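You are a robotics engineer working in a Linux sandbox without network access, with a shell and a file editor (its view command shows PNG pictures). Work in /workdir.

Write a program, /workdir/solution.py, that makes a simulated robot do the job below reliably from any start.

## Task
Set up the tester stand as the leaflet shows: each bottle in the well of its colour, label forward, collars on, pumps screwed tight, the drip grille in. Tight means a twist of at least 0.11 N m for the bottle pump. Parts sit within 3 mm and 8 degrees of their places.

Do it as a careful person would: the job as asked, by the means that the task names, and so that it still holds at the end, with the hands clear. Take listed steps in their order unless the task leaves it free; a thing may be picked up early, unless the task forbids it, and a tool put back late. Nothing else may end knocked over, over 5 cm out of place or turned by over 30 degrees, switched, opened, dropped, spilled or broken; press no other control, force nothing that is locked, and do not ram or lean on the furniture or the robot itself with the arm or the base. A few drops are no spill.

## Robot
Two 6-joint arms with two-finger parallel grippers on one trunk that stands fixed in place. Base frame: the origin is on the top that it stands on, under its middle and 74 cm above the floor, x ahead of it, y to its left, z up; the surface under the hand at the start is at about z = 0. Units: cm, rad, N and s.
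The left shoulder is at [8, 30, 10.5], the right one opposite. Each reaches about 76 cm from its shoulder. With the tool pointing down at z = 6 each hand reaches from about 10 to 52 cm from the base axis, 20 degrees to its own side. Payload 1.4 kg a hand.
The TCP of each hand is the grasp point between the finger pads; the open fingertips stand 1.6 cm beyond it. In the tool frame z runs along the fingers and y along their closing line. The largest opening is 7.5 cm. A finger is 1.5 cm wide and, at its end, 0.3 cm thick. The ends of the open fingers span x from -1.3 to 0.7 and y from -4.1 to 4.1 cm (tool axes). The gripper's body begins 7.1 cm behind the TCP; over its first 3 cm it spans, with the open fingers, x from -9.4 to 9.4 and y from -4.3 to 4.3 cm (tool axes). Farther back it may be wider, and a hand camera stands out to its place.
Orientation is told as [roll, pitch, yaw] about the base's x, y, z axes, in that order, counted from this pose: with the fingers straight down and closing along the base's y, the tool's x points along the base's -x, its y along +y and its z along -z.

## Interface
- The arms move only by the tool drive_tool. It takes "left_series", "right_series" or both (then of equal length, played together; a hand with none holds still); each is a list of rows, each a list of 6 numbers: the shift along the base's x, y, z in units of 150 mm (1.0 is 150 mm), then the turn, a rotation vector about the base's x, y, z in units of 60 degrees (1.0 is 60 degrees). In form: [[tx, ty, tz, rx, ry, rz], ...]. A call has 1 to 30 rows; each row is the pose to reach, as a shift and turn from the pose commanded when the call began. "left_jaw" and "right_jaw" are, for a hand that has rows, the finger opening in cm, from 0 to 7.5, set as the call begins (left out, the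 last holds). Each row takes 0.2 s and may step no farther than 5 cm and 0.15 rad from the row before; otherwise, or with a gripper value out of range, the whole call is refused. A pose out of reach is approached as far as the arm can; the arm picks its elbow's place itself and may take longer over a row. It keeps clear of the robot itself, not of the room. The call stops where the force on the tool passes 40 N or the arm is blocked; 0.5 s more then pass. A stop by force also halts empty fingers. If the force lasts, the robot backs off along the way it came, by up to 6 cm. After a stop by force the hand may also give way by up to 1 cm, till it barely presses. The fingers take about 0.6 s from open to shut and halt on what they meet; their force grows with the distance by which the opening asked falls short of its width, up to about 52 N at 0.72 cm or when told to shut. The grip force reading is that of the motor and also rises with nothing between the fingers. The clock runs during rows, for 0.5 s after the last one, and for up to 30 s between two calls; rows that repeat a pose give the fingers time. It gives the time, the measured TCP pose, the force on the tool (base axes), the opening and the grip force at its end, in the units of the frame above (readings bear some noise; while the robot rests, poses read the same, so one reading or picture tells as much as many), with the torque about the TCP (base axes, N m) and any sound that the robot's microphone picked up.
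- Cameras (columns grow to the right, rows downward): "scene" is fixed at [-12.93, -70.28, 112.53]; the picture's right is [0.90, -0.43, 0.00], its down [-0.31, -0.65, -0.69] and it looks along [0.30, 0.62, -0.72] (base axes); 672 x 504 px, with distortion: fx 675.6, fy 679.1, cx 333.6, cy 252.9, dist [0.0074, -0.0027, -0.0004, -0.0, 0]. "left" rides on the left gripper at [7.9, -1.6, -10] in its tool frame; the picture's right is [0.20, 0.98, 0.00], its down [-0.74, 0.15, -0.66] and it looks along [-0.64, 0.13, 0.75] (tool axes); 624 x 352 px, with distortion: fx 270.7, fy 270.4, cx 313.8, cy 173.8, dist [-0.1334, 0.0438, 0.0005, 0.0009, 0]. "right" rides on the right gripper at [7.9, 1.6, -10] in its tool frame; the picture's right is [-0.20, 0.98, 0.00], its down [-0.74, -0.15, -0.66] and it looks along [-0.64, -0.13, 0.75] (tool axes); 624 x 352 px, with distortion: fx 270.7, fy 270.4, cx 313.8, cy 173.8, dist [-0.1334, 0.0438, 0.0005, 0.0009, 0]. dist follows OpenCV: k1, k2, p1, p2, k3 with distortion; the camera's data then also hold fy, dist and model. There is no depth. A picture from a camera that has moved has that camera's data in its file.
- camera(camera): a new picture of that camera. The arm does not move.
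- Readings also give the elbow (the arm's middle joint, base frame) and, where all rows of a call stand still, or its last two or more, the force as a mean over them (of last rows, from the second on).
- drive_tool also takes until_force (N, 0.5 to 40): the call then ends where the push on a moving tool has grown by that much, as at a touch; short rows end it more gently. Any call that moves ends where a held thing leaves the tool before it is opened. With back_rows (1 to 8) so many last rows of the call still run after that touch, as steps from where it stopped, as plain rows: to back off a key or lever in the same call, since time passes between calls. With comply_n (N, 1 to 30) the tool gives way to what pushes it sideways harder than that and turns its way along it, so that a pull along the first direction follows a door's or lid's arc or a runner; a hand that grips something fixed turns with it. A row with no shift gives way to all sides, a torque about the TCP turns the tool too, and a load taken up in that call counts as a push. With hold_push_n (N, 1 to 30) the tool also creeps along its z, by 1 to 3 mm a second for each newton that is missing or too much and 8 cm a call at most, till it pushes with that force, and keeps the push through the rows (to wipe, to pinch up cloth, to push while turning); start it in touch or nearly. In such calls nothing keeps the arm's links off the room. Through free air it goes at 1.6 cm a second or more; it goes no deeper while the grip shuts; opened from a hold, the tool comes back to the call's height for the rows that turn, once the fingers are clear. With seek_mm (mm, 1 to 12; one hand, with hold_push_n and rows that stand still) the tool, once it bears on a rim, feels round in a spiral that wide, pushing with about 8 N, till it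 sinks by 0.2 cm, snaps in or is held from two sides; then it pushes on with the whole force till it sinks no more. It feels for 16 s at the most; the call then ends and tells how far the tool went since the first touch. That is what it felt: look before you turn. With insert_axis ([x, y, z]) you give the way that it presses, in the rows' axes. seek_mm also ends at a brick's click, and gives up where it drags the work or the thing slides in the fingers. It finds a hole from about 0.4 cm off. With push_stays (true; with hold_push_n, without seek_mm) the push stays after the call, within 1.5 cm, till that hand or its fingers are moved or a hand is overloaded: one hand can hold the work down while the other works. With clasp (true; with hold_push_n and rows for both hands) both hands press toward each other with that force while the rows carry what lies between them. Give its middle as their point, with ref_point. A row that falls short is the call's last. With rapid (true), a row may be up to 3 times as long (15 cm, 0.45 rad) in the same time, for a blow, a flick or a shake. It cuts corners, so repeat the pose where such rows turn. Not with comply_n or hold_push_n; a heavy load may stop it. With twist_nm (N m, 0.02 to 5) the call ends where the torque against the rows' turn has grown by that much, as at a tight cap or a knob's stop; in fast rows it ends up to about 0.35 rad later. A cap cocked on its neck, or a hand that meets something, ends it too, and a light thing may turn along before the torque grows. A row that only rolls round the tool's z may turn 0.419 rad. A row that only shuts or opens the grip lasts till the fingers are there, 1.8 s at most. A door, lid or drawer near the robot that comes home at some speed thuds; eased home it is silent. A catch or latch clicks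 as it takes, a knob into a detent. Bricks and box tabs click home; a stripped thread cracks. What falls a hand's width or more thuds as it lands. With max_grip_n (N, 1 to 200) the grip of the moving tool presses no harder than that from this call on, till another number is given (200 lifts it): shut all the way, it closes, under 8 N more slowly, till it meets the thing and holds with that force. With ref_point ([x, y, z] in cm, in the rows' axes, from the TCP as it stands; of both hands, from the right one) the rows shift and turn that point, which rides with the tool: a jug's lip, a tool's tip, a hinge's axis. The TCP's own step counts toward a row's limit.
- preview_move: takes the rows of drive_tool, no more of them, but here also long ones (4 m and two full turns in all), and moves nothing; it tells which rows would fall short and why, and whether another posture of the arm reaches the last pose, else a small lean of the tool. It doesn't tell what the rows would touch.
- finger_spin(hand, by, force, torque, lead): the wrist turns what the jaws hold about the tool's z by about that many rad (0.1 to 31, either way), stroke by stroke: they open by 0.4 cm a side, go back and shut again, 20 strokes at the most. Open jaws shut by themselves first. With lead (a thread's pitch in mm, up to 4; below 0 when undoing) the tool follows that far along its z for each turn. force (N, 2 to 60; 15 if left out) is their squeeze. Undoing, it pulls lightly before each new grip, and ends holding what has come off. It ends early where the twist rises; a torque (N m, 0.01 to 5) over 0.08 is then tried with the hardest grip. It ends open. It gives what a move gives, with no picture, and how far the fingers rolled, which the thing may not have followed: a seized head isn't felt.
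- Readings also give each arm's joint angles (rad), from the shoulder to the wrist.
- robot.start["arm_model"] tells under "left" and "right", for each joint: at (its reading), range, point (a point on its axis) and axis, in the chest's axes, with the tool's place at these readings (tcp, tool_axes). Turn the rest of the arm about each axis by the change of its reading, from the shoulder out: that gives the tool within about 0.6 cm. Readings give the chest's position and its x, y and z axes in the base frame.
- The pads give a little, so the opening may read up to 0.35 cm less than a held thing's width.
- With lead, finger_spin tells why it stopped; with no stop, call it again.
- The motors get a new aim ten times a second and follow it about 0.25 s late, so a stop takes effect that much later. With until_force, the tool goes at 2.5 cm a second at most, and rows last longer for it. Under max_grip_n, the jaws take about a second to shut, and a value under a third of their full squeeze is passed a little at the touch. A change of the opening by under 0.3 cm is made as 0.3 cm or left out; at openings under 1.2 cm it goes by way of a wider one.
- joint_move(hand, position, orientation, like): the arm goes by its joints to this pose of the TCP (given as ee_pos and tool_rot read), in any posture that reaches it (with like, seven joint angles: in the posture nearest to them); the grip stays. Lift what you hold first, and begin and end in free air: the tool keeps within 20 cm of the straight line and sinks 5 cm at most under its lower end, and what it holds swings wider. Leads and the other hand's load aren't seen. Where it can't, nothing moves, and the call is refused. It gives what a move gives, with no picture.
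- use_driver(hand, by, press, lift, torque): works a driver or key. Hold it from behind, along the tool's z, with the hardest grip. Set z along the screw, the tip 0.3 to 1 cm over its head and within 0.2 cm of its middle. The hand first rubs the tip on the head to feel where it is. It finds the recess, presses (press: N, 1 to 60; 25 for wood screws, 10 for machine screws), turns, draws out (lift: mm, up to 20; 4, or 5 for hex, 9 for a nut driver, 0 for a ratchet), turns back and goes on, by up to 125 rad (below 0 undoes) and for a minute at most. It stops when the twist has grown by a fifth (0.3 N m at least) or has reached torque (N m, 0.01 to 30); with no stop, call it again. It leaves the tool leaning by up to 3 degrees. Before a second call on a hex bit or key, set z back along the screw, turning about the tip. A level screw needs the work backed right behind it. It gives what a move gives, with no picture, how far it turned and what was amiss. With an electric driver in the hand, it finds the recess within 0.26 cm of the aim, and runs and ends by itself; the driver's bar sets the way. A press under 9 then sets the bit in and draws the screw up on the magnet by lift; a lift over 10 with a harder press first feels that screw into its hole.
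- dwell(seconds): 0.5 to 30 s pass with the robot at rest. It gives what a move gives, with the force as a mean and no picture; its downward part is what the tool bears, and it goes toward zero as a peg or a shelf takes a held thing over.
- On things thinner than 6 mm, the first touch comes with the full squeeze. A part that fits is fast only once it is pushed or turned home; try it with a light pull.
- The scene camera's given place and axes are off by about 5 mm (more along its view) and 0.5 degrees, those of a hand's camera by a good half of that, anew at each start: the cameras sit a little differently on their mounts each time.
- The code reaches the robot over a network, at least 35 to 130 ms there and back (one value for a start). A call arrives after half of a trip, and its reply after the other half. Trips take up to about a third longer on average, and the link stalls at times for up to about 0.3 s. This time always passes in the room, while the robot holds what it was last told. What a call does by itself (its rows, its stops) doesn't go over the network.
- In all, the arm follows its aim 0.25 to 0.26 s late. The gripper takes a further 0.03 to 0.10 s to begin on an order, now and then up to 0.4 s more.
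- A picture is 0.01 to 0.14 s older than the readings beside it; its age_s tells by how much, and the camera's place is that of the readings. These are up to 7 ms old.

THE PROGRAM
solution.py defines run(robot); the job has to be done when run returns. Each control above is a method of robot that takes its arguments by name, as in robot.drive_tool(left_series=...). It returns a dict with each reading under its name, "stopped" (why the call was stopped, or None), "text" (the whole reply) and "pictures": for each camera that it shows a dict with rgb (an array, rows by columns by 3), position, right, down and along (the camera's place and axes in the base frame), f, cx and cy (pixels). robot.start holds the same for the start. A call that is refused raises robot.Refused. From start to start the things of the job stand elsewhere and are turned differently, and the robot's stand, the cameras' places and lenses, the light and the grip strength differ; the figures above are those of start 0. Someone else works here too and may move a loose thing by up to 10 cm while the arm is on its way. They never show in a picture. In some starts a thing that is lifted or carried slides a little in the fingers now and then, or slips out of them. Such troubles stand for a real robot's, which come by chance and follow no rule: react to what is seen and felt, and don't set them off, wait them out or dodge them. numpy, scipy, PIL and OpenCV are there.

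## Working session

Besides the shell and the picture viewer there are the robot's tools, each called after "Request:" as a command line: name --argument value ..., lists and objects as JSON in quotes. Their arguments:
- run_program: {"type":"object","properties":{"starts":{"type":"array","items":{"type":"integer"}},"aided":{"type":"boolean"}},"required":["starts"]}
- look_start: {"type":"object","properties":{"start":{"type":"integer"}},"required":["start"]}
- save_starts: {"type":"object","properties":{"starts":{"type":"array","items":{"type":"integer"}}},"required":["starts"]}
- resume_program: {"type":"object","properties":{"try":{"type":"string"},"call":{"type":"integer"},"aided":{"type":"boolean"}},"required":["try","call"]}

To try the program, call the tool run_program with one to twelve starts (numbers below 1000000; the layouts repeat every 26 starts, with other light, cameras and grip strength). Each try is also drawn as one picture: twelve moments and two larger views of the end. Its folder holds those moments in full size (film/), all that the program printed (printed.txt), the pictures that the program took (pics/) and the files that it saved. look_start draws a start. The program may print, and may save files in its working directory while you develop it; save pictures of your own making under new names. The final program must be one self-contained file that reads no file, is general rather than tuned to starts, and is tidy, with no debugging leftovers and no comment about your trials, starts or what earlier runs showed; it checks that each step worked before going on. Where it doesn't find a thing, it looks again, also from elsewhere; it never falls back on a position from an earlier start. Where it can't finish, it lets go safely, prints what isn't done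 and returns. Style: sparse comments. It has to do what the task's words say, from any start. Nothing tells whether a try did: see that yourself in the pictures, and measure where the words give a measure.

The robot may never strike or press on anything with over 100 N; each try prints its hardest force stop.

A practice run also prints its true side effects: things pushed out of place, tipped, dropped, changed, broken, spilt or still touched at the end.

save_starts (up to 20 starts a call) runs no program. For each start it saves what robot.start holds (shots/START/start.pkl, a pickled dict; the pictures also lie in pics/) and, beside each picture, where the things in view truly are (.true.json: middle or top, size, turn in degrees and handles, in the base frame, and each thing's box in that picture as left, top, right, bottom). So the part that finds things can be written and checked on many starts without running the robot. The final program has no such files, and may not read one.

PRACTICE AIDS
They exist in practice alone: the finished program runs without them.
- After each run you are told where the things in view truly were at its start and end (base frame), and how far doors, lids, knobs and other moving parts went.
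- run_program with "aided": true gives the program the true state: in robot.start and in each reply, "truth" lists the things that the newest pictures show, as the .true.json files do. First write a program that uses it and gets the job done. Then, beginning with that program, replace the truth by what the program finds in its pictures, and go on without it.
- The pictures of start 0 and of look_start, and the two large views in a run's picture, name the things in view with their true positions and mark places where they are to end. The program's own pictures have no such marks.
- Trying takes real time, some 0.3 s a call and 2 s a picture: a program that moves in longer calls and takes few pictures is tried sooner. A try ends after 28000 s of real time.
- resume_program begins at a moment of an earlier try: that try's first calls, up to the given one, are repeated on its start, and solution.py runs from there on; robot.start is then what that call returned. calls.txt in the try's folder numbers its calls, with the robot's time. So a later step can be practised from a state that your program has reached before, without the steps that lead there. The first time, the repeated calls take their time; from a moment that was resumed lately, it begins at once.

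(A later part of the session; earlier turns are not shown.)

```bash
cd /workdir; cat dev/p7.py dev/p8.py
```

```text
# ---------------------------------------------------------------- keeping track of the things

JITTER = np.diag(np.square([0.25, 0.25, 0.18, 0.012, 0.012, 0.02]))
LEGIBLE = 0.35


class Lookout(Rig):
    """Finds the things, and finds them again when they have moved. A thing is sure once it was seen well from near."""

    def __init__(self, robot):
        super().__init__(robot)
        self.random, self.blanks = np.random.default_rng(0), {}
        self.cells, self.scanned, self.bare = np.zeros((0, 3)), np.zeros(0), 0.0

    def of_kind(self, kind, colour=None):
        return [thing for thing in self.things if isinstance(thing, kind) and colour in (None, thing.colour)]

    def missing(self):
        wanted = [(Bottle, colour, 1) for colour in COLOURS] + [(Collar, None, 4), (Pump, None, 4), (Grille, None, 1)]
        return [(kind, colour) for kind, colour, count in wanted if sum(t.sure for t in self.of_kind(kind, colour)) < count]

    def on_table(self, points):
        """Whether points lie on the table round the stand, where an arm can get at them."""
        x, y, _ = carry(inv(self.stand.pose), points).T
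        out = np.min([norm(points[:, :2] - base[:2]) for base in BASES.values()], 0)
        return (np.abs(x + 4) < 60) & (np.abs(y + 4) < 34) & (out > 7) & (out < 80) & (norm(points[:, :2]) > 6)

    def is_bare(self, points):
        """Whether the table itself has been seen all round under points."""
        bare = cv2.erode(cv2.morphologyEx(self.bare, cv2.MORPH_CLOSE, np.ones((5, 5))), np.ones((5, 5)))
        return sample(bare, (points[..., :2] - AREA[0])[..., ::-1]) > 0.7

    def floors(self, picture, uv, z):
        """The points seen at a pixel that are z above the table or above the stand's top."""
        spots = [picture.on_level(uv, z + level)[0] for level in (0, Stand.TOP)]
        low, high = [(np.abs(point(inv(self.stand.pose), p)[:2]) < (Stand.LENGTH, Stand.DEPTH)).all() for p in spots]
        return spots[1:] if low else spots if high else spots[:1]

    def in_view(self, picture, thing):
        marks = carry(thing.pose, thing.skin)
        return np.mean(picture.shows(picture.project(marks)) & ~self.covers(thing).block(picture.pose[:3, 3], marks))

    def unexplained(self, picture, kind):
        mask = picture.hidden.copy()
        clouds = [corners(s) for t in self.standing() if t.sure and isinstance(t, (kind, Leaflet)) for s in t.solids()]
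        clouds += [corners(s) for arm in self.arms.values() if arm.load for s in arm.load.solids(arm.tool @ arm.grip)]
        if kind in (Bottle, Collar):
            clouds.append(carry(self.stand.pose, grid([-15, 15], [-0.9, 0.2], [Stand.TOP])))
            if point(inv(self.stand.pose), picture.pose[:3, 3])[1] < -Stand.DEPTH:
                clouds.append(carry(self.stand.pose, grid([-16, 16], [-Stand.DEPTH], [0, Stand.TOP])))
        for cloud in clouds:
            picture.hide(cloud, 2, mask)
        return mask < 0.5

    def candidates(self, picture, kind, colour):
        """Things of one kind, fitted to what is still unexplained in the picture."""
        covers = self.covers()
        for starts, spread in GUESSES[kind](picture, self.unexplained(picture, kind), colour, self.floors):
            thing = kind(starts[0], colour)
            if self.on_table(thing.centre[None])[0] and self.in_view(picture, thing) > 0.15:
                fit = fit_thing(thing, picture, starts, spread, 1.8 if kind is Bottle else 0.9, covers)
                thing.pose, thing.spread = fit.pose, fit.covariance
                thing.merit = fit.quality ** 2 * fit.share * thing.odds(fit.pose) * min(picture.scale(thing.centre), 14)
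                if fit.quality > (0.2 if kind is Grille else 0.38) and fit.support > 6:
                    yield thing, fit

    def judge(self, thing, fit, picture):
        """Reads a bottle's label, and tells whether the picture leaves no doubt about the thing."""
        scale = picture.scale(thing.centre)
        if isinstance(thing, Bottle) and scale > 6.5 and fit.quality > 0.5:
            thing.label += label_evidence(picture, thing, self.covers(thing))
            if thing.label < 0:
                thing.pose, thing.label = thing.pose @ flat(0, 0, PI), -thing.label
        if isinstance(thing, Grille):
            return fit.quality > 0.55 and fit.share > 0.4 and scale > 7 and count_slots(picture, thing.pose, self.covers(thing)) == 0
        eased = 0.04 * min(len(thing.views), 3)
        return (fit.quality > 0.58 - eased and fit.share > 0.6 - 1.5 * eased and scale > 9 - 12 * eased
                and (thing.label > LEGIBLE or len(thing.views) > 2 or not isinstance(thing, Bottle)))

    def discover(self, picture, kind, colour):
        found = sorted(self.candidates(picture, kind, colour), key=lambda item: -item[0].merit)
        stale = [old for old in self.of_kind(kind, colour) if not old.sure]
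        apart = {Grille: 15.0, Bottle: 5.0}.get(kind, 2.8)
        for thing, fit in found:
            rivals = [old for old in self.of_kind(kind, colour) if norm(old.centre - thing.centre) < apart]
            if any(old not in stale for old in rivals):
                continue
            stale = [old for old in stale if old not in rivals]
            for old in rivals:
                if isinstance(thing, Bottle) and old.pose[:3, 0] @ thing.pose[:3, 0] < 0:
                    thing.pose = thing.pose @ flat(0, 0, PI)
                thing.views, thing.failures = old.views, old.failures
                thing.label = old.label * (abs(old.pose[:3, 0] @ thing.pose[:3, 0]) > 0.85)
            thing.sure = self.judge(thing, fit, picture) and (kind, colour) in self.missing()
            if thing.sure or all(thing.merit > 0.8 * old.merit for old in rivals):
                self.things = [old for old in self.things if old not in rivals] + [thing]
        for old in stale:
            if picture.camera != "scene" and picture.scale(old.centre) > 6 and self.in_view(picture, old) > 0.7:
                old.merit *= 0.3
        keep = (kind, colour) in self.missing()
        self.things = [t for t in self.things if t.sure or t not in self.of_kind(kind, colour) or (keep and t.merit > 0.15)]

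    def refit(self, thing, picture, slack=1.0):
        """Fits a known thing anew; None where the picture shows too little of it."""
        if self.in_view(picture, thing) < 0.2:
            return None
        spread, start = thing.spread + slack ** 2 * JITTER, thing.pose
        if isinstance(thing, Grille):
            start = align_grille(picture, start, 0.6)
        fit = fit_thing(thing, picture, [start], spread, 0.5 + 0.3 * slack, self.covers(thing), start)
        return fit if fit.share > 0.2 and fit.expected > 10 else None

    def check(self, thing, picture):
        """Follows a sure thing in a new picture; tells whether it was seen where it should be."""
        scale = picture.scale(thing.centre)
        if picture.camera == "scene":
            fit = self.refit(thing, picture, 2.0)
        else:
            fit = self.refit(thing, picture) if scale > 7 else None
        if fit is None:
            return False
        if fit.quality > 0.42 and fit.strain < 5:
            if scale > 8 and picture.camera != "scene" and fit.share > 0.3:
                thing.pose, thing.spread = fit.pose, fit.covariance
                self.judge(thing, fit, picture)
            return True
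        if fit.share > 0.5 and (scale > 9 or fit.quality < (0.03 if isinstance(thing, Grille) else 0.2)):
            self.doubt(thing)
        return False

    def doubt(self, thing):
        """The thing may have moved: it is looked for anew, beginning round its last place."""
        thing.sure, thing.seated, thing.merit, thing.label, thing.views = False, False, 1.5, 0.0, []
        self.scanned *= np.where(norm(self.cells - thing.centre) < 16, 0.0, 0.8)

    def notice(self, picture):
        """Brings all that is known up to date with a picture; gives the things that it confirms."""
        confirmed = [t for t in self.standing(self.stand, *self.fixtures) if t.sure and not t.seated and self.check(t, picture)]
        for kind, colour in self.missing():
            self.discover(picture, kind, colour)
        eye = picture.pose[:3, 3]
        seen = picture.shows(picture.project(self.cells)) & ~self.covers().block(eye, self.cells)
        sharpness = np.minimum(picture.scale(self.cells) * np.sqrt(np.abs(unit(eye - self.cells)[:, 2])) / 7, 1)
        self.scanned = np.maximum(self.scanned, seen * sharpness * (0.6 if picture.camera == "scene" else 1))
        xs, ys, uv = from_above(picture, 1.0, 0.0)
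        hidden = self.covers().block(eye, grid(xs, ys, [0])).reshape(uv.shape[:2]) | ~picture.shows(uv)
        self.bare = np.maximum(self.bare, sample(picture.mask("table"), uv) * ~hidden, dtype=np.float32)
        for fixture in self.fixtures:
            if isinstance(fixture, (Rack, Leaflet)) and picture.camera != "scene" and picture.scale(fixture.centre) > 5:
                fit = fit_thing(fixture, picture, [fixture.pose], fixture.spread + JITTER * 0.2, 2.0, self.covers(fixture))
                if fit.quality > 0.45 and fit.support > 15:
                    fixture.pose, fixture.spread = flat(*fit.pose[:2, 3], yaw_of(fit.pose)), fit.covariance + JITTER * 0.5
        return confirmed

    def best_view(self, arms, points, gain, avoid=()):
        """The arm and posture whose picture gains most; gain(scales, directions) rates each point from each posture."""
        options = []
        for arm in arms:
            pool, blank = self.pools[arm.hand], self.blanks[arm.hand]
            pool = pool[self.random.random(len(pool)) < min(1.0, 150 / len(points) + 0.2)]
            cameras = forward(arm.hand, pool) @ self.calibration.mount(arm.hand)
            local = carry(inv(cameras), points)
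            scales = blank.focal[0] / norm(local) * blank.shows(blank.lens(local))
            directions = unit(cameras[:, None, :3, 3] - points)
            effort = 1 + travel(arm.q, pool) / 45 + 0.25 * (not self.other(arm).parked)
            for q in avoid:
                effort *= 1 + 3 * np.exp(-0.5 * (norm(pool - q) / 0.7) ** 2)
            gains = gain(scales, directions) / effort[:, None]
            best = np.argsort(-gains.sum(1))[:90]
            best = best[self.room(arm).clearance(pool[best], arm.balls(7.5)) > 2.3][:25]
            options += [(gains[k], cameras[k, :3, 3], arm, pool[k]) for k in best]
        covers = Covers([s for t in self.standing() if t.sure and not isinstance(t, Collar) for s in t.solids()])
        worth = [gains[~covers.block(eye, points)].sum() for gains, eye, _, _ in options]
        if not options or max(worth) <= 0:
            raise Trouble("no free place to look from")
        return options[int(np.argmax(worth))][2:]

    def look_from(self, arm, q):
        self.go(arm, q, 7.5)
        picture = self.look(arm.hand)
        return picture, self.notice(picture)

    def look_for(self, kinds):
        """One more picture, from where it helps most with unsure things of these kinds and with unseen table."""
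        lacking = [(kind, colour) for kind, colour in self.missing() if kind in kinds]
        unsure = [t for t in self.things if not t.sure and (type(t), t.colour) in lacking]
        unsure = sorted(unsure, key=lambda t: -t.merit * 0.6 ** len(t.views))[:14]
        marks = [carry(t.pose, t.skin[np.linspace(0, len(t.skin) - 1, 6).astype(int)] * 1.15) + 0.4 * EZ for t in unsure]
        if self.scanned.mean() > 0.85:
            self.scanned *= 0.4

        def gain(scales, directions):
            gains = np.zeros(scales.shape)
            for k, thing in enumerate(unsure):
                own = slice(6 * k, 6 * k + 6)
                way = directions[:, own].mean(1)
                appeal = min(thing.merit, 2.0) * 0.6 ** len(thing.views) * (0.3 + (scales[:, own] > 0).mean(1) ** 3)
                for earlier in thing.views:
                    appeal = appeal * np.minimum(0.15 + angle_between(way, earlier), 1)
                if isinstance(thing, Bottle):
                    appeal = appeal * (0.3 + np.minimum(1.4 * np.abs(way @ thing.pose[:3, 1]), 0.7))
                gains[:, own] = appeal[:, None] * np.clip((scales[:, own] - 5) / 6, 0, 1) ** 2
            rest = slice(6 * len(unsure), None)
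            sharpness = np.minimum(scales[:, rest] * np.sqrt(np.abs(directions[:, rest, 2])) / 7, 1)
            gains[:, rest] = 0.06 * np.maximum(sharpness - self.scanned, 0) * (1.2 - self.scanned)
            return gains

        arm, q = self.best_view(self.arms.values(), np.concatenate(marks + [self.cells]), gain)
        self.go(arm, q, 7.5)
        picture = self.look(arm.hand)
        for thing in unsure:
            if picture.scale(thing.centre) > 6 and picture.shows(picture.project(thing.centre)):
                thing.views.append(unit(picture.pose[:3, 3] - thing.centre))
        self.notice(picture)

    def search(self, *kinds, pictures=30):
        """Looks round until all things of these kinds are sure."""
        for _ in range(pictures):
            if not any(kind in kinds for kind, _ in self.missing()):
                return True
            self.look_for(kinds)
        return False

    def find_stand(self):
        for swings in ((0.8, 0.8), (1.6, 1.6), (0.0, 0.0), (1.6, 0.0), (0.0, 1.6)):
            for arm, swing in zip(self.arms.values(), swings):
                arm.glide([self.resting(arm, 0.0), self.resting(arm, swing)], jaw=7.5)
                arm.parked = swing == 0.8
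            picture = self.look("scene")
            guesses = guess_stands(picture)
            fit = fit_thing(Stand(guesses[0]), picture, guesses, (2, 2, 0.8, 0.009, 0.009, 0.06), 1.5)
            stand = Stand(flat(*fit.pose[:2, 3], yaw_of(fit.pose)))
            uv = picture.project(carry(fit.pose, Stand.TAGS[:, None] + grid([-1.5, -0.5, 0.5, 1.5], [0], [0])))
            shares = np.array([sample(picture.mask(colour), uv).mean(1) for colour in COLOURS])
            order = max(itertools.permutations(range(4)), key=lambda order: shares[order, range(4)].sum())
            if fit.quality > 0.4 and (shares[order, range(4)] > 0.25).sum() >= 3:
                stand.colours, stand.sure = [COLOURS[k] for k in order], True
                self.stand, self.calibration.origin = stand, stand.pose
                return
        raise Trouble("the stand is not in sight")

    def get_bearings(self):
        """Finds the stand and what is round it, and learns where the cameras and hands truly are."""
        fingers = {hand: [self.develop(hand, self.robot.start["pictures"][hand])] for hand in HANDS}
        self.find_stand()
        for hand in HANDS:
            fingers[hand].append(self.develop(hand, self.robot.camera(camera=hand)["pictures"][hand]))
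            self.calibration.see_fingers(hand, fingers[hand])
            blank = self.blanks[hand] = fingers[hand][1]
            blank.hidden, blank.pose = np.zeros_like(blank.hidden), self.calibration.mount(hand)
            blank.hidden[:8], blank.hidden[290:], blank.hidden[:, :10], blank.hidden[:, -10:] = 1, 1, 1, 1
            for cloud in finger_clouds(7.5):
                blank.hide(cloud, 8)
        cells = grid(*(np.arange(*ends, 3.5) for ends in AREA.T), [1.2])
        scene, at = self.look("scene"), self.stand.pose
        leaflet, rack = Leaflet(at), Rack(at @ Rack.BESIDE_STAND)
        starts = [at @ flat(x, y, 0.03) for x in np.arange(-14, 23, 4) for y in (27, 30, 33)]
        fit = fit_thing(leaflet, scene, starts, (3, 2, 0.1, 0.003, 0.003, 0.08), 3)
        leaflet.pose, leaflet.spread = fit.pose, np.diag(np.square((1.5, 1.5, 0.1, 0.003, 0.003, 0.03)))
        rack.spread = np.diag(np.square((0.4, 0.4, 0.1, 0.003, 0.003, 0.01)))
        self.fixtures = [leaflet, rack, Wall(at @ flat(0, max((inv(at) @ fit.pose)[1, 3], 30) + 11))]
        for fixture in self.fixtures:
            fixture.sure = True
        inside = np.min([distance_to(s, cells) for t in self.fixtures for s in t.solids()], 0) < 0.5
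        cells[distance_to(self.stand.solids()[0], cells) < 0, 2] += Stand.TOP
        self.cells = cells[self.on_table(cells) & ~inside]
        self.scanned = np.zeros(len(self.cells))
        self.notice(scene)
        for arm in sorted(self.arms.values(), key=lambda arm: norm(BASES[arm.hand] - at[:3, 3])):
            self.calibrate(arm)

    def calibrate(self, arm):
        marks = np.r_[Stand.TAGS, Stand.TAGS, grid([-16, 16], [-6, 6], [Stand.TOP])] + 0.3 * EZ
        visited = []
        while len(visited) < 8 and sum(s[0] == arm.hand for s in self.calibration.sightings) < 4:
            _, q = self.best_view([arm], carry(self.stand.pose, marks), lambda scales, directions: np.minimum(scales, 11)
                                  * np.minimum(directions[..., 2], 0.7), visited)
            visited.append(q)
            self.look_from(arm, q)
            if len(visited) == 2:
                self.notice(self.look("scene"))


# ---------------------------------------------------------------- planning moves

# grip is the tool's pose in the thing's frame, target the thing's pose in the stand's frame
Move = namedtuple("Move", "cost thing arm grip opening width target final")
LIFT, HOP = 3.5, 3.0


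def stations(thing, tools, rise):
    """The tool at the thing, backed off it, and lifting it."""
    return np.array([tools, tools @ pose((0, 0, -thing.BACK)), shifted(tools, np.asarray(rise)[..., None] * EZ)])


def reach(arm, thing, tools, rise):
    """The postures at the stations, and what it costs to be so near the joints' ends."""
    q, margin = arm.solve(stations(thing, tools, rise))
    margin = np.where(np.abs(q - q[0]).max((0, -1)) < 1.0, margin.min(0), -1)
    return q, np.where(margin > 0.05, 0.12 / np.maximum(margin, 0.01) + 0.3 * np.maximum(np.abs(q[0, ..., 4]) - 0.9, 0), np.inf)


def tightness(room, q, opening, leeway):
    """What it costs to have so little room at the stations."""
    balls, gap = gripper_balls(room.hand, opening), np.full(q.shape[1], FAR)
    for postures in (q[0], q[1], (q[0] + q[1]) / 2, q[2], (q[0] + q[2]) / 2):
        free = gap > 0.1
        gap[free] = np.minimum(gap[free], room.clearance(postures[free], balls, 0.75) + leeway[free])
    return np.where(gap > 0.1, 0.8 / np.clip(gap, 0.1, 1.5) - 0.53, np.inf)


def chain_costs(costs, stops, taking, lying, holding):
    """The least costs, from given ones on, of having a thing lie at each place and of having it in each hold."""
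    for _ in range(3):
        holding = np.minimum(holding, (lying[:, None] + costs).min(0) + taking)
        lying = np.minimum(lying, (holding + costs).min(1) + stops)
    return lying, holding


class Planner(Lookout):
    """Chooses arms and grips, and spots on the table where a thing is put down to be taken anew."""

    def holder(self, thing):
        return next((arm for arm in self.arms.values() if arm.load is thing), None)

    def loose(self, *without):
        return [thing for thing in self.standing(self.stand, *self.fixtures, *without) if not thing.seated]

    def gaps(self, thing, places, others):
        """How far the thing would be from the others at each place."""
        points = carry(places, thing.skin)
        return Room(None, others, []).gaps(np.concatenate([points, 0 * points[..., :1]], -1))

    def spots(self, thing, count):
        """Free places on the bare table, and what each costs for being near other things."""
        cells = self.cells[self.random.integers(len(self.cells), size=6 * count)]
        cells = cells + self.random.uniform(-1.7, 1.7, cells.shape)
        places = hinge(2, self.random.uniform(-PI, PI, len(cells)), cells * (1, 1, 0)) @ thing.resting()
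        points = carry(places, thing.skin[::1 + len(thing.skin) // 16])
        out = np.array([norm(points[..., :2] - base[:2]) for base in (*BASES.values(), MAST[0])])
        places = places[self.is_bare(points).all(1) & (out.min((0, 2)) > 10) & (out[:2].mean(2).min(0) < 56)][:3 * count]
        gaps = self.gaps(thing, places, self.standing(thing))
        keep = np.flatnonzero(gaps > 1.2)[:count]
        return places[keep], 0.8 * (FAR - gaps[keep])

    def first_move(self, thing, seats, spots, spot_costs, aside):
        """The first move of the cheapest chain to a seat; room for the hand is checked only where a good chain needs it."""
        holder, arms, grips = self.holder(thing), list(self.arms.values()), thing.grips()
        if holder:
            grips = Grips(*map(np.concatenate, zip(with_openings(inv(holder.grip)[None], holder.width, np.zeros(1)), grips)))
        places, count = np.r_[[thing.pose], seats, spots], len(grips.cost)
        sizes = 1, len(seats), len(spots)
        rises = np.repeat([self.way_out(thing), thing.hover, LIFT], sizes)[:, None]
        tools = shifted(places, np.outer(np.repeat([0, 0.3, 0], sizes), EZ))[:, None] @ grips.tool
        q, costs = zip(*(reach(arm, thing, tools, rises) for arm in arms))
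        q, costs = np.concatenate(q, 2), np.concatenate(costs, 1)
        rooms = [self.room(arm, thing, alone=True) for arm in arms]
        taking = np.tile(HOP + grips.cost + self.random.uniform(0, min(thing.failures, 3), count), 2)
        stops = np.r_[np.inf, np.full(len(seats), np.inf), spot_costs]
        start, held = np.repeat([np.inf if holder else 0, np.inf, np.inf], sizes), np.full(2 * count, np.inf)
        if holder:
            held[arms.index(holder) * count + np.arange(2)] = grips.cost[:2]
        ends = np.repeat([np.inf, 0, 20 if aside else np.inf], sizes)
        known = np.isinf(costs)
        for _ in range(60):
            before, into = chain_costs(costs, stops, taking, start, held)
            after, onward = chain_costs(costs, stops, taking, ends, np.full(2 * count, np.inf))
            after[1:1 + len(seats)] = np.inf if aside else 0
            first = held if holder else costs[0] + taking
            totals = first + costs + after[:, None]
            i, j = np.unravel_index(totals.argmin(), totals.shape)
            if np.isinf(totals[i, j]):
                return None
            through = costs + np.minimum(before[:, None] + onward, into + after[:, None])
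            through[0, j] = through[i, j] = 0
            through[known] = np.inf
            if through.min() > totals[i, j] + 1e-6 or (known[[0, i], j].all() and i <= len(seats)):
                break
            rows, holds = np.unravel_index(np.argsort(through, axis=None)[:min(150, np.isfinite(through).sum())], costs.shape)
            known[rows, holds] = True
            for side, opening in set(zip(holds // count, grips.opening[holds % count])):
                own = (holds // count == side) & (grips.opening[holds % count] == opening)
                for level, part in ((self.level(thing), own & (rows == 0)), (0.0, own & (rows > 0))):
                    rooms[side].ground = level
                    costs[rows[part], holds[part]] += tightness(rooms[side], q[:, rows[part], holds[part]], opening,
                                                                0.35 * np.isfinite(held[holds[part]]))
        else:
            return None
        return Move(totals[i, j], thing, arms[j // count], *(column[j % count] for column in (grips.tool, grips.opening, grips.width)),
                    inv(self.stand.pose) @ places[i], i <= len(seats))

    def level(self, thing):
        """The table's height as the pictures of a thing on it give it."""
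        return min(carry(thing.pose, thing.skin)[:, 2].min(), 0.0)

    def way_out(self, thing):
        """How far the thing has to be lifted to come free."""
        return thing.hover if isinstance(thing, Pump) and thing.tilt < 0.5 and thing.pose[2, 3] > 6 else LIFT

    def plan(self, thing, seats, aside=False):
        """A move that brings the thing to one of the seats or nearer to it; aside, only to a spot where it can wait."""
        others = self.loose(thing)
        if not aside:
            seats = seats[self.gaps(thing, seats, others) > 0.25]
        if not len(seats):
            return None
        move = None if aside else self.first_move(thing, seats, seats[:0], [], aside)
        for _ in range(2):
            if move is None or (move.final and move.cost > 2 * HOP + 3):
                move = self.first_move(thing, seats, *self.spots(thing, 110000 // len(thing.grips().cost)), aside) or move
        if move and not self.holder(thing):
            covered = self.gaps(thing, shifted(thing.pose, np.outer([1.0, 2.0, 3.0], EZ)), others).min() < -0.1
            move = move._replace(cost=move.cost + 6 * covered + 2 * thing.failures)
        return move
```

```bash
cd /workdir; cat dev/p9.py dev/pa.py dev/pb.py; cat dev/dv.py dev/e5.py dev/e6.py dev/v.py dev/b5.py
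```

```text
# ---------------------------------------------------------------- taking things and putting them in place

# where an opening is tried for, in units of its play: along the camera's view, and across it
BESIDE = ((0, 0), (0, 0), (1, 0), (-1, 0), (0, 1), (0, -1), (2, 0), (-2, 0))


def levelled(place, axes):
    """The place, turned about the vertical so that it matches those axes best."""
    match = axes[:2, :2] @ place[:2, :2].T
    return turned(place, math.atan2(match[1, 0] - match[0, 1], np.trace(match)) * EZ, place[:3, 3])


class Hands(Planner):
    def back_off(self, arm, distance):
        """Draws the hand back along its fingers, or as nearly so as the arm can."""
        inward = unit((BASES[arm.hand] - arm.tool[:3, 3]) * (1, 1, 0))
        ways = unit(-arm.tool[:3, 2] + np.array([0 * EZ, 0.5 * EZ, 0.4 * inward, -0.4 * inward, 2 * EZ]))
        tools = shifted(arm.tool, distance * np.r_[ways, 0.6 * ways])
        margins = arm.solve(inv(arm.error) @ tools)[1]
        arm.line(tools[np.minimum(margins, 0.01).argmax()])

    def pick(self, move):
        arm, thing = move.arm, move.thing
        self.go(arm, arm.solve(stations(thing, thing.pose @ move.grip, 0)[1])[0], move.opening)
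        for back in (1.8, 0):
            planned = thing.pose
            if thing not in self.notice(self.look(arm.hand)):
                raise Trouble(f"the {thing} is not seen where it was")
            room = self.room(arm, thing)
            room.ground = self.level(thing) - 0.2
            q, cost = reach(arm, thing, inv(arm.error) @ thing.pose[None] @ move.grip, LIFT)
            if thing.pose[:3, 0] @ planned[:3, 0] < 0.9 and not isinstance(thing, Collar):
                raise Trouble(f"the {thing} lies otherwise than it seemed")
            if arm.solve(thing.pose @ move.grip)[1] < 0.01 or room.clearance(q[0], gripper_balls(arm.hand, move.opening), 1)[0] < -0.05:
                raise Trouble(f"the {thing} can't be taken as planned")
            arm.line(thing.pose @ move.grip @ pose((0, 0, -back)), 6)
        arm.settle(thing.pose @ move.grip, 0.25, weights=(1, 1, 1.5))
        grip = inv(arm.tool) @ thing.pose
        arm.jaws(0, thing.SQUEEZE)
        if abs(arm.width - move.width) > 0.45:
            width = arm.width
            arm.let_go(move.opening)
            self.back_off(arm, thing.BACK)
            self.doubt(thing)
            raise Trouble(f"the fingers closed to {width:.1f} cm on the {thing}")
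        arm.load, arm.grip, arm.sharp = thing, squeezed(thing, grip), 0.8
        arm.seized = arm.grip
        arm.line(shifted(arm.tool, self.way_out(thing) * EZ))
        self.see_load(arm, self.look(arm.hand))

    def height(self, arm, seat):
        return (arm.tool @ arm.grip - seat)[2, 3]

    def hover(self, arm, target, bottle, height, within):
        """Holds the load that high over its target, as the hand's camera sees both; gives the target in the base frame."""
        thing = arm.load
        lowest = thing.skin[thing.skin[:, 2] < thing.skin[:, 2].min() + 0.01] if height > 4 or not bottle else circle(1.2, 0, 4)
        for k in range(4):
            if not self.see_load(arm, self.look(arm.hand, bottle)):
                raise Trouble(f"the {thing} is not seen in the hand")
            seat = levelled(self.stand.pose @ target, thing.pose) if bottle else self.stand.pose @ target
            tool, marks = shifted(seat, height * EZ) @ inv(arm.grip), carry(arm.grip, np.r_[lowest, [4 * EZ]])
            if arm.miss(tool, marks) < within * (1 + 0.25 * k):
                break
            arm.settle(tool, 0.7 * within, marks)
        return seat

    def sink(self, arm, seat, height):
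        """Lowers the load step by step; tells whether it got there without being held up."""
        start = self.height(arm, seat)
        for level in np.linspace(start, height, 2 + int((start - height) / 1.5))[1:]:
            arm.line(shifted(seat, level * EZ) @ inv(arm.grip), 3, free=False)
            if self.height(arm, seat) > max(level, -0.05) + 0.42:
                return False
        return True

    def insert(self, arm, target, bottle):
        """Takes the load through each opening on the way to its seat; where it is held up, lifts it and tries beside."""
        thing, seat = arm.load, self.stand.pose @ target
        for gate in thing.GATES:
            along = unit(-arm.tool[:3, 0] * (1, 1, 0) + arm.tool[:3, 2] * (1, 1, 0)) @ self.stand.pose[:3, :3]
            for ahead, across in BESIDE:
                arm.line(shifted(seat, (gate.entry + 0.5) * EZ) @ inv(arm.grip), 4)
                offset = gate.play * (ahead * along + across * np.cross(EZ, along))
                seat = self.hover(arm, shifted(target, offset), bottle, gate.entry + 0.4, 0.5 * gate.play)
                if self.sink(arm, seat, gate.inside):
                    break
            else:
                arm.line(shifted(seat, thing.hover * EZ) @ inv(arm.grip), 4)
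                raise Trouble(f"the {thing} doesn't go in")
        if gate.inside > thing.RELEASE + 0.2:
            self.sink(arm, seat, thing.RELEASE)
        return seat

    def put(self, move, bottle):
        """Brings the load to the move's target, a seat or a spot on the table, and lets it go there."""
        arm, thing, grip = move.arm, move.thing, move.arm.grip
        above = shifted(self.stand.pose @ move.target, (thing.hover if move.final else LIFT) * EZ)
        upright = (grip[:3, 2], max(thing.tilt, 0.2) + 0.3) if isinstance(thing, Bottle) else None
        self.go(arm, arm.solve(above @ inv(grip))[0], upright=upright)
        picture = self.look(arm.hand, bottle)
        self.see_load(arm, picture)
        slid = step_between(grip, arm.grip)
        if norm(slid[:3]) > 0.8 or norm(slid[3:]) > 0.15:
            raise Trouble(f"the {thing} has slid in the fingers")
        if move.final:
            place = self.insert(arm, move.target, bottle)
        else:
            self.notice(picture)
            place = self.stand.pose @ move.target
            if self.gaps(thing, place[None], self.standing())[0] < 0.5:
                raise Trouble(f"the spot for the {thing} is taken")
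            self.sink(arm, place, -0.8)
        thing.pose, thing.spread = place, np.diag(np.square(thing.SPREAD)) / 8
        arm.let_go(move.opening)
        self.back_off(arm, thing.BACK)
        return self.look(arm.hand, bottle)


# ---------------------------------------------------------------- screwing the pumps down

YAW_STEP, LEANS, WIDE = 5 * DEG, np.arange(0, 46, 5) * DEG, 7.3


def over_head(pump, yaws, leans, lift=0.0):
    """Tool poses that have the pump's head between the pads, from above."""
    yaws, leans = np.broadcast_arrays(np.atleast_1d(yaws), leans)
    middle = point(pump.pose, 3 * EZ)
    return shifted(pinching(leaning(yaws, leans), 0 * yaws, 2.35 + lift), middle - 3 * EZ)


class Fitter(Hands):
    def see_pump(self, arm, pump, bottle):
        """Looks at a pump on its bottle: where its spout points, and how high it sits."""
        picture, covers = self.look(arm.hand, bottle), self.covers(pump)
        fits = [Fit(pump.draw, pump.pose @ flat(0, 0, yaw), [picture], (0.3, 0.3, 0.3, 0.02, 0.02, 0.3), (10, 6, 3, 2), covers=covers)
                for yaw in np.arange(12) * PI / 6]
        fit = max(fits, key=lambda fit: fit.support * (1.05 if fit is fits[0] else 1))
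        if fit.quality < 0.35:
            raise Trouble("the pump is not seen on its bottle")
        pump.pose = fit.pose
        return fit

    def stroke_for(self, arm, pump, bottle):
        """The longest clockwise turn that the arm can give the pump, its fingers clear of the spout: length, first yaw, lean."""
        outward = math.atan2(*(pump.centre - BASES[arm.hand])[1::-1])
        leans, yaws = grid(LEANS, outward + np.arange(-28, 29) * YAW_STEP).T
        tools = over_head(pump, yaws, leans)
        q, margin = arm.solve(np.array([tools, shifted(tools, 0.6 * EZ)]))
        free = margin.min(0) > 0.04
        free[free] = self.room(arm, pump, bottle, alone=True).clearance(q[0, free], gripper_balls(arm.hand, WIDE)) > 0.25
        spout, balls = pump.solids()[2], finger_balls(2.7)
        clear = (distance_to(spout, carry(tools, balls[:, :3])) - balls[:, 3]).min(1) > 0.12
        free, runs = free.reshape(len(LEANS), -1), np.zeros((len(LEANS), len(yaws) // len(LEANS)))
        for k in range(1, runs.shape[1]):
            runs[:, k] = (runs[:, k - 1] + YAW_STEP) * free[:, k] * free[:, k - 1]
        lengths = np.minimum(runs.ravel(), 3.3) * clear
        k = np.argmax(lengths - 0.5 * leans - 0.02 * np.abs(yaws - outward - 0.5 * lengths))
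        return lengths[k], yaws[k], leans[k]


# ---------------------------------------------------------------- the job

ORDER = Grille, Bottle, Collar, Pump


class Job(Fitter):
    def seated(self, kind):
        return [thing for thing in self.of_kind(kind) if thing.seated]

    def on_bottle(self, bottle, kind):
        return next((thing for thing in self.seated(kind) if norm((thing.pose - bottle.pose)[:2, 3]) < 3), None)

    def seats(self, thing):
        """The thing's places in the finished stand that are still empty."""
        if isinstance(thing, Grille):
            places = hinge(2, np.array([0, PI]), Stand.TROUGH)
        elif isinstance(thing, Bottle):
            places = pose(Stand.WELLS[[self.stand.colours.index(thing.colour)]])
        else:
            taken = [point(inv(self.stand.pose), other.centre) for other in self.seated(type(thing))]
            places = np.concatenate([hinge(2, np.arange(24) * PI / 12, well + (Pump.REST if isinstance(thing, Pump) else Bottle.SHOULDER) * EZ)
                                     for well in Stand.WELLS if all(abs(other[0] - well[0]) > 3 for other in taken)])
        return self.stand.pose @ places

    def due(self):
        """The kind of thing that the leaflet wants next."""
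        return next((kind for kind in ORDER if len(self.seated(kind)) < (1 if kind is Grille else 4)), None)

    def move_for(self, thing):
        unread = isinstance(thing, Bottle) and thing.label < LEGIBLE
        return self.plan(thing, self.seats(thing), aside=unread or not isinstance(thing, self.due()))

    def choose(self):
        """The cheapest move for a thing that is due, else for a thing that is in its way."""
        things = [thing for thing in self.loose() if isinstance(thing, self.due()) and thing.sure]
        tried = list(things)
        while things:
            moves = [move for move in map(self.move_for, things) if move]
            if moves:
                return min(moves, key=lambda move: move.cost)
            needed = [(thing, np.r_[[thing.pose], self.seats(thing)[::6] if isinstance(thing, self.due()) else [thing.pose]]) for thing in things]
            for near in (0.4, 3.0):
                things = [other for other in self.loose(*tried) if other.sure
                          and any(self.gaps(thing, places, [other]).min() < near for thing, places in needed)]
                if things:
                    break
            tried += things
        return None

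    def confirm(self, thing, picture):
        """Tells whether the picture shows the thing in its seat; if not, follows it to where it is."""
        seat, thing.seated = thing.pose, True
        starts = [nudged(seat, np.r_[0, 0, z, tilt, 0]) for z, tilt in [(0, (0, 0))] + [(thing.GATES[-1].entry, tilt[:2]) for tilt in circle(0.15, 0, 4)]]
        if isinstance(thing, Grille):
            starts = [align_grille(picture, seat)]
        fits = [fit_thing(thing, picture, [start], (0.4, 0.4, 0.5, 0.1, 0.1, 0.1), 0.6, self.covers(thing), start) for start in starts]
        fit = max(fits, key=lambda fit: fit.support * (1.15 if fit is fits[0] else 1))
        off = carry(fit.pose, thing.skin[thing.skin[:, 2] >= 0]) - carry(levelled(seat, fit.pose) if isinstance(thing, (Collar, Pump)) else seat, thing.skin[thing.skin[:, 2] >= 0])
        self.last = fit, off
        if fit.quality < 0.3:
            self.doubt(thing)
        elif np.abs(off[:, 2]).max() > 0.45 or norm(off[:, :2].mean(0)) > 0.5:
            thing.pose, thing.seated = fit.pose, False
        return thing.seated

    def deliver(self, thing):
        move = self.move_for(thing) or self.plan(thing, self.seats(thing), aside=True)
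        if not move:
            raise Trouble(f"there is no place for the {thing} as it is held")
        place = self.stand.pose @ move.target
        bottle = None
        if move.final and isinstance(thing, (Collar, Pump)):
            bottle = min(self.seated(Bottle), key=lambda bottle: norm((bottle.pose - place)[:2, 3]))
        picture = self.put(move, bottle)
        if not move.final:
            if thing not in self.notice(picture) or (isinstance(thing, Bottle) and thing.label < LEGIBLE):
                self.doubt(thing)
            return
        offset = (thing.pose - self.stand.pose @ move.target)[:3, 3]
        thing.pose = shifted(thing.pose, -offset)
        if not self.confirm(thing, picture):
            raise Trouble(f"the {thing} is not in its seat")

    def step(self):
        """Takes the next thing, or puts down the one that is held."""
        self.subject = next((arm.load for arm in self.arms.values() if arm.load), None)
        if self.subject:
            return self.deliver(self.subject)
        self.search(*ORDER, pictures=12)
        move = self.choose()
        if not move:
            raise Trouble(f"no {self.due().__name__.lower()} can be taken")
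        self.subject = move.thing
        self.pick(move)

    def recover(self):
        if self.subject:
            self.subject.failures += 1
        for arm in self.arms.values():
            if arm.load and arm.width < 1.2:
                thing, arm.load = arm.load, None
                self.doubt(thing)
import pickle as _pk, time as _time, traceback as _tb
np.set_printoptions(precision=3,suppress=True,linewidth=170)
LOG=[]; RIG=[]
def rel(T,G):
    d=step_between(G,T); return '(%.2f %.2f %.2f|%.1f %.1f %.1f)'%(*d[:3],*(d[3:]/DEG))
def snap(r): return [(type(t).__name__,t.colour,t.pose.copy(),t.sure,t.seated,float(t.merit)) for t in [r.stand]+r.fixtures+r.things if t]
class Proxy:
    def __init__(s,robot): s._r=robot; s.start=robot.start; s.Refused=robot.Refused; s.n=0; s.t=0; s.calls=[]; s.truth=None
    def __getattr__(s,k):
        f=getattr(s._r,k)
        def g(**kw):
            if LOG and 'things' not in LOG[-1] and RIG: LOG[-1]['things']=snap(RIG[0])
            o=f(**kw); s.n+=1; s.t=o.get('time',s.t); s.truth=o.get('truth',getattr(s,'truth',None))
            s.calls.append((s.n,k,{a:b for a,b in kw.items() if 'series' not in a},{a:b for a,b in o.items() if a not in('pictures','truth','arm_model')},{h:a.aim.copy() for h,a in RIG[0].arms.items()} if RIG else None))
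            return o
        return g
_look=Rig.look
def _lk(self,camera,*a):
    if not RIG: RIG.append(self)
    n=len(self.calibration.sightings); p=_look(self,camera,*a)
    LOG.append(dict(n=self.robot.n,cam=camera,pose=p.pose.copy(),tool=p.tool,q=p.q,width=p.width,hidden=np.packbits(p.hidden>.5),stand=len(self.calibration.sightings)>n,x=self.calibration.x.copy(),truth=self.robot.truth,grip={h:a.grip.copy() for h,a in self.arms.items() if a.load}))
    return p
Rig.look=_lk
def say(*a): print('#%d'%RIG[0].robot.n if RIG else '#',*a)
def dump():
    if LOG and RIG: LOG[-1].setdefault('things',snap(RIG[0]))
    _pk.dump(dict(pics=LOG,calls=RIG[0].robot.calls if RIG else []),open('log.pkl','wb'))
def save_state(r,name):
    def plain(o): return {k:v for k,v in o.__dict__.items() if k not in('calibration','robot','skin','load','reply')}
    _pk.dump(dict(n=r.robot.n,cal=plain(r.calibration),arms={h:plain(a) for h,a in r.arms.items()},things=[(type(t).__name__,plain(t)) for t in [r.stand]+r.fixtures+r.things],
      blanks={h:{k:v for k,v in b.__dict__.items() if k in('hidden','pose','focal','centre','dist')} for h,b in r.blanks.items()},cells=r.cells,scanned=r.scanned,bare=r.bare),open(name,'wb'))
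def load_state(r,path):
    d=_pk.load(open(path,'rb')); r.calibration.__dict__.update(d['cal']); r.robot.n=d['n']; r.cells,r.scanned=d['cells'],d['scanned']; RIG.append(r); r.bare=d.get("bare",0.)
    for h,a in r.arms.items(): a.__dict__.update(d['arms'][h])
    for h,b in d['blanks'].items(): r.blanks[h]=Picture.__new__(Picture); r.blanks[h].__dict__.update(b)
    L=[]
    for k,v in d['things']: t=globals()[k](v['pose']); t.__dict__.update(v); L.append(t)
    r.stand,r.fixtures,r.things=L[0],L[1:4],L[4:]
def extra(a): return [l for l in a.reply['text'].split('\n') if not l.startswith(('left','right','time','chest'))]
def wrapm(cls,name,pre=None,post=None):
    f=getattr(cls,name)
    def g(self,*a,**k):
        c=pre(self,*a,**k) if pre else None
        o=f(self,*a,**k)
        if post: post(self,o,c,*a,**k)
        return o
    setattr(cls,name,g)
def desc(m): return '%s %s cost %.1f lean %.0f open %.1f %s'%(m.thing,m.arm.hand,m.cost,math.asin(-m.grip[2,0])/DEG,m.opening,'FINAL' if m.final else 'spot %s'%m.target[:2,3].round())
wrapm(Hands,'pick',lambda s,m:say('PICK',desc(m),m.thing.pose[:3,3].round(),'t %.0f'%s.robot.t),lambda s,o,c,m:say('  held w %.2f q %.2f'%(m.arm.width,m.arm.sharp),rel(inv(m.arm.grip),m.grip)))
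wrapm(Hands,'put',lambda s,m,b:say('PUT',desc(m),'t %.0f'%s.robot.t))
wrapm(Rig,'see_load',lambda s,a,p:a.grip,lambda s,o,g,a,p:(not o or norm(step_between(g,a.grip)*(1,1,1,9,9,9))>.45) and say('  load',o,'q %.2f'%a.sharp,rel(a.grip,g)))
wrapm(Hands,'hover',None,lambda s,o,c,a,t,b,h,w:say('  hover',rel(a.tool@a.grip,shifted(o,h*EZ)),'S' if LOG[-1]['stand'] else '','err',rel(a.tool,forward(a.hand,a.q))))
wrapm(Hands,'sink',None,lambda s,o,c,a,seat,h:say('  sink %.1f'%h,o,rel(a.tool@a.grip,seat),a.reply[a.hand+'_contact_force']))
wrapm(Job,'confirm',None,lambda s,o,c,t,p:say('  CONFIRM',t,o,'q %.2f'%s.last[0].quality,s.last[1].mean(0).round(2),'dz %.2f'%abs(s.last[1][:,2]).max()))
wrapm(Lookout,'doubt',lambda s,t:say('  doubt',t,t.pose[:3,3].round()))
def steps(r,n,until=lambda:False):
    bad=0
    for _ in range(n):
        if until() or not r.due() or bad>5: break
        try: r.step()
        except Trouble as e: say('TROUBLE',e); r.recover(); bad+=1
def run(robot):
    r=Job(Proxy(robot))
    try:
        r.get_bearings(); r.search(*ORDER); say('survey',r.robot.t,[(k.__name__,c) for k,c in r.missing()]); save_state(r,'s0.pkl')
        steps(r,30,lambda:len(r.seated(Pump))>1)
    except Exception: print(_tb.format_exc()[-900:])
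    dump()
def tp(r,p):
    T=[t for t in (r.robot.truth or []) if 'pump' in t['name']]
    if not T: return ''
    t=min(T,key=lambda t:norm(np.array(t['centre'])-p.centre)); return 'TRUE %s yaw %s tilt %s %s'%(t['centre'],t['yaw'],t['tilt'],t['foot_top_z'])
def run(robot):
    r=Fitter2(Proxy(robot))
    try:
        r.get_bearings(); r.search(*ORDER); say('survey',r.robot.t)
        steps(r,12)
        p=r.seated(Pump)[0]; B=r.seated(Bottle)[0]
        a=max(r.arms.values(),key=lambda a:r.stroke_for(a,p,B)[0]); L,y,lean=r.stroke_for(a,p,B)
        r.go(a,a.solve(over_head(p,y-L/2,lean+.15,2.6)[0])[0],WIDE); r.see_pump(a,p,B)
        a.line(over_head(p,y-L/2,lean,0.3)[0],4); now=(y-L/2,lean)
        twists=[.15,.15,.2,.3,.45,.7,1.]; n=0
        for k in range(16):
            f=r.see_pump(a,p,B); say('pump q %.2f'%f.quality,rel(p.pose,B.pose),tp(r,p))
            L,y,lean=r.stroke_for(a,p,B); s=np.linspace(0,1,3+int(abs(y-now[0])/.13))[1:]
            a.follow(a.solve(inv(a.error)@over_head(p,now[0]+s*(y-now[0]),now[1]+s*(lean-now[1]),.3*(s<1)))[0])
            r.see_pump(a,p,B); a.settle(over_head(p,y,lean)[0],.15)
            a.jaws(0,15 if n<2 else 50); T0=a.tool; c=point(T0,PADS)*(1,1,0); t0=np.array(a.reply[a.hand+'_ft_torque'])
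            say('stroke',k,'L %.0f lean %.0f'%(L/DEG,lean/DEG),'w',a.width,a.reply[a.hand+'_grip_force'],rel(a.tool,over_head(p,y,lean)[0]),t0)
            c=point(p.pose,3*EZ)
            path=a.solve(inv(a.error)@np.array([shifted(turned(T0,-t*EZ,c),-min(t,.3)*EZ) for t in np.linspace(0,L,2+int(L/(.11 if n==0 else .03)))[1:]]))[0]
            aims,_=a.lead(path); st=a.send(aims,twist_nm=twists[n]); d=displacement(T0,a.tool)
            say('  tw',twists[n],'turned %.0f'%(d[5]/DEG),(point(a.tool,PADS)-point(T0,PADS)).round(2),st,a.reply[a.hand+'_contact_force'],a.reply[a.hand+'_ft_torque'],[x for x in extra(a) if 'stopped' not in x])
            now=(y+d[5] if st else y-L,lean); a.let_go(WIDE); n+=bool(st)
            if n==len(twists): break
        r.see_pump(a,p,B); say(rel(p.pose,B.pose),tp(r,p))
    except Exception: print(_tb.format_exc()[-900:])
    dump()
class Fitter2(Job):
    def due(self): return next((k for k in (Bottle,Collar,Pump) if not self.seated(k)),None)
    def seats(self,t):
        S=Job.seats(self,t)
        if isinstance(t,(Collar,Pump)): S=S[norm((S-self.seated(Bottle)[0].pose)[:,:2,3])<2]
        return S
from lib import *
import sys
def runlog(run):
    d=glob.glob('/workdir/runs/%s'%run)[0]; L=pickle.load(open(d+'/log.pkl','rb')); cams=[c[0] for c in L['calls'] if c[1]=='camera']
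    for l in L['pics']: l['k']=cams.index(l['n']); l['total']=len(cams)
    return d,L
def getpic(d,l):
    F=sorted((f for f in glob.glob(d+'/pics/*_*.png')),key=lambda f:int(f.split('/')[-1].split('_')[0])); f=F[len(F)-l['total']+l['k']:]
    p=Picture(loadpic(f[0][:-4]),l['cam']); p.pose=l['pose']; p.tool=l['tool']; p.q=l['q']; p.width=l['width']; p.hidden=np.unpackbits(l['hidden']).reshape(p.hidden.shape).astype(np.float32); return p
def things(l):
    L=[]
    for k,c,T,sure,seated,m in l['things']:
        t=globals()[k](T,c); t.sure,t.seated,t.merit=sure,seated,m; L.append(t)
    return L
def show(d,l,k=1.0):
    p=getpic(d,l); im=(255*np.clip(p.rgb*.62,0,1)**.8).astype(np.uint8); im[p.hidden>.5,2]=np.minimum(im[p.hidden>.5,2],230)+25; im=cv2.resize(im,None,fx=k,fy=k,interpolation=cv2.INTER_CUBIC)
    for t in things(l):
        if hasattr(t,'draw') and (p.project(t.centre)>-300).all():
            try: overlay(p,t.draw,t.pose,im,k,(-.5+.5/k,)*2,(255,0,0) if t.sure else (0,255,255))
            except Exception as e: pass
    if p.camera!='scene': im=im[::-1,::-1].copy()
    cv2.putText(im,'%d %s'%(l['n'],'S' if l['stand'] else ''),(3,14),0,.5,(255,255,0)); return im
if __name__=='__main__':
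    d,L=runlog(sys.argv[1]); k=float(sys.argv[2]); N=[int(x) for x in sys.argv[3:]]
    save(tile([show(d,min(L['pics'],key=lambda l:abs(l['n']-n)),k) for n in N],max(1,int(2.6/k))))
from v import *
import sys,types
def rel(T,G):
    d=step_between(G,T); return '(%.2f %.2f %.2f|%.1f %.1f %.1f)'%(*d[:3],*(d[3:]/DEG))
for run in sys.argv[1:]:
    d,L=runlog(run); arm=None
    for l in L['pics']:
        if not l['grip']: arm=None; continue
        p=getpic(d,l); G=list(l['grip'].values())[0]; Ts=things(l)
        if arm is None:
            B=min(Ts[4:],key=lambda t:norm((t.pose-l['tool']@G)[:3,3])); g0=squeezed(B,G); arm=types.SimpleNamespace(load=B,grip=g0,seized=g0,sharp=.8); print(B)
        B.seated=False
        H=min(Ts[4:],key=lambda t:norm((t.pose-l['tool']@G)[:3,3])+99*(str(t)!=str(B)))
        r=types.SimpleNamespace(covers=lambda *w:Covers([s for t in Ts if t is not H and t.sure for s in t.solids()]))
        s0=arm.seized; ok=Rig.see_load(r,arm,p)
        f=Fit(B.draw,p.tool@arm.grip,[p],in_grip(B,p.tool,arm.grip,.35),np.minimum((4,3,2,2),B.FINEST),covers=r.covers())
        print(' ',l['n'],ok,'M' if s0 is not arm.seized else ' ','q %.2f'%f.quality,rel(arm.grip,g0),'loose',rel(inv(p.tool)@f.pose,g0))
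```

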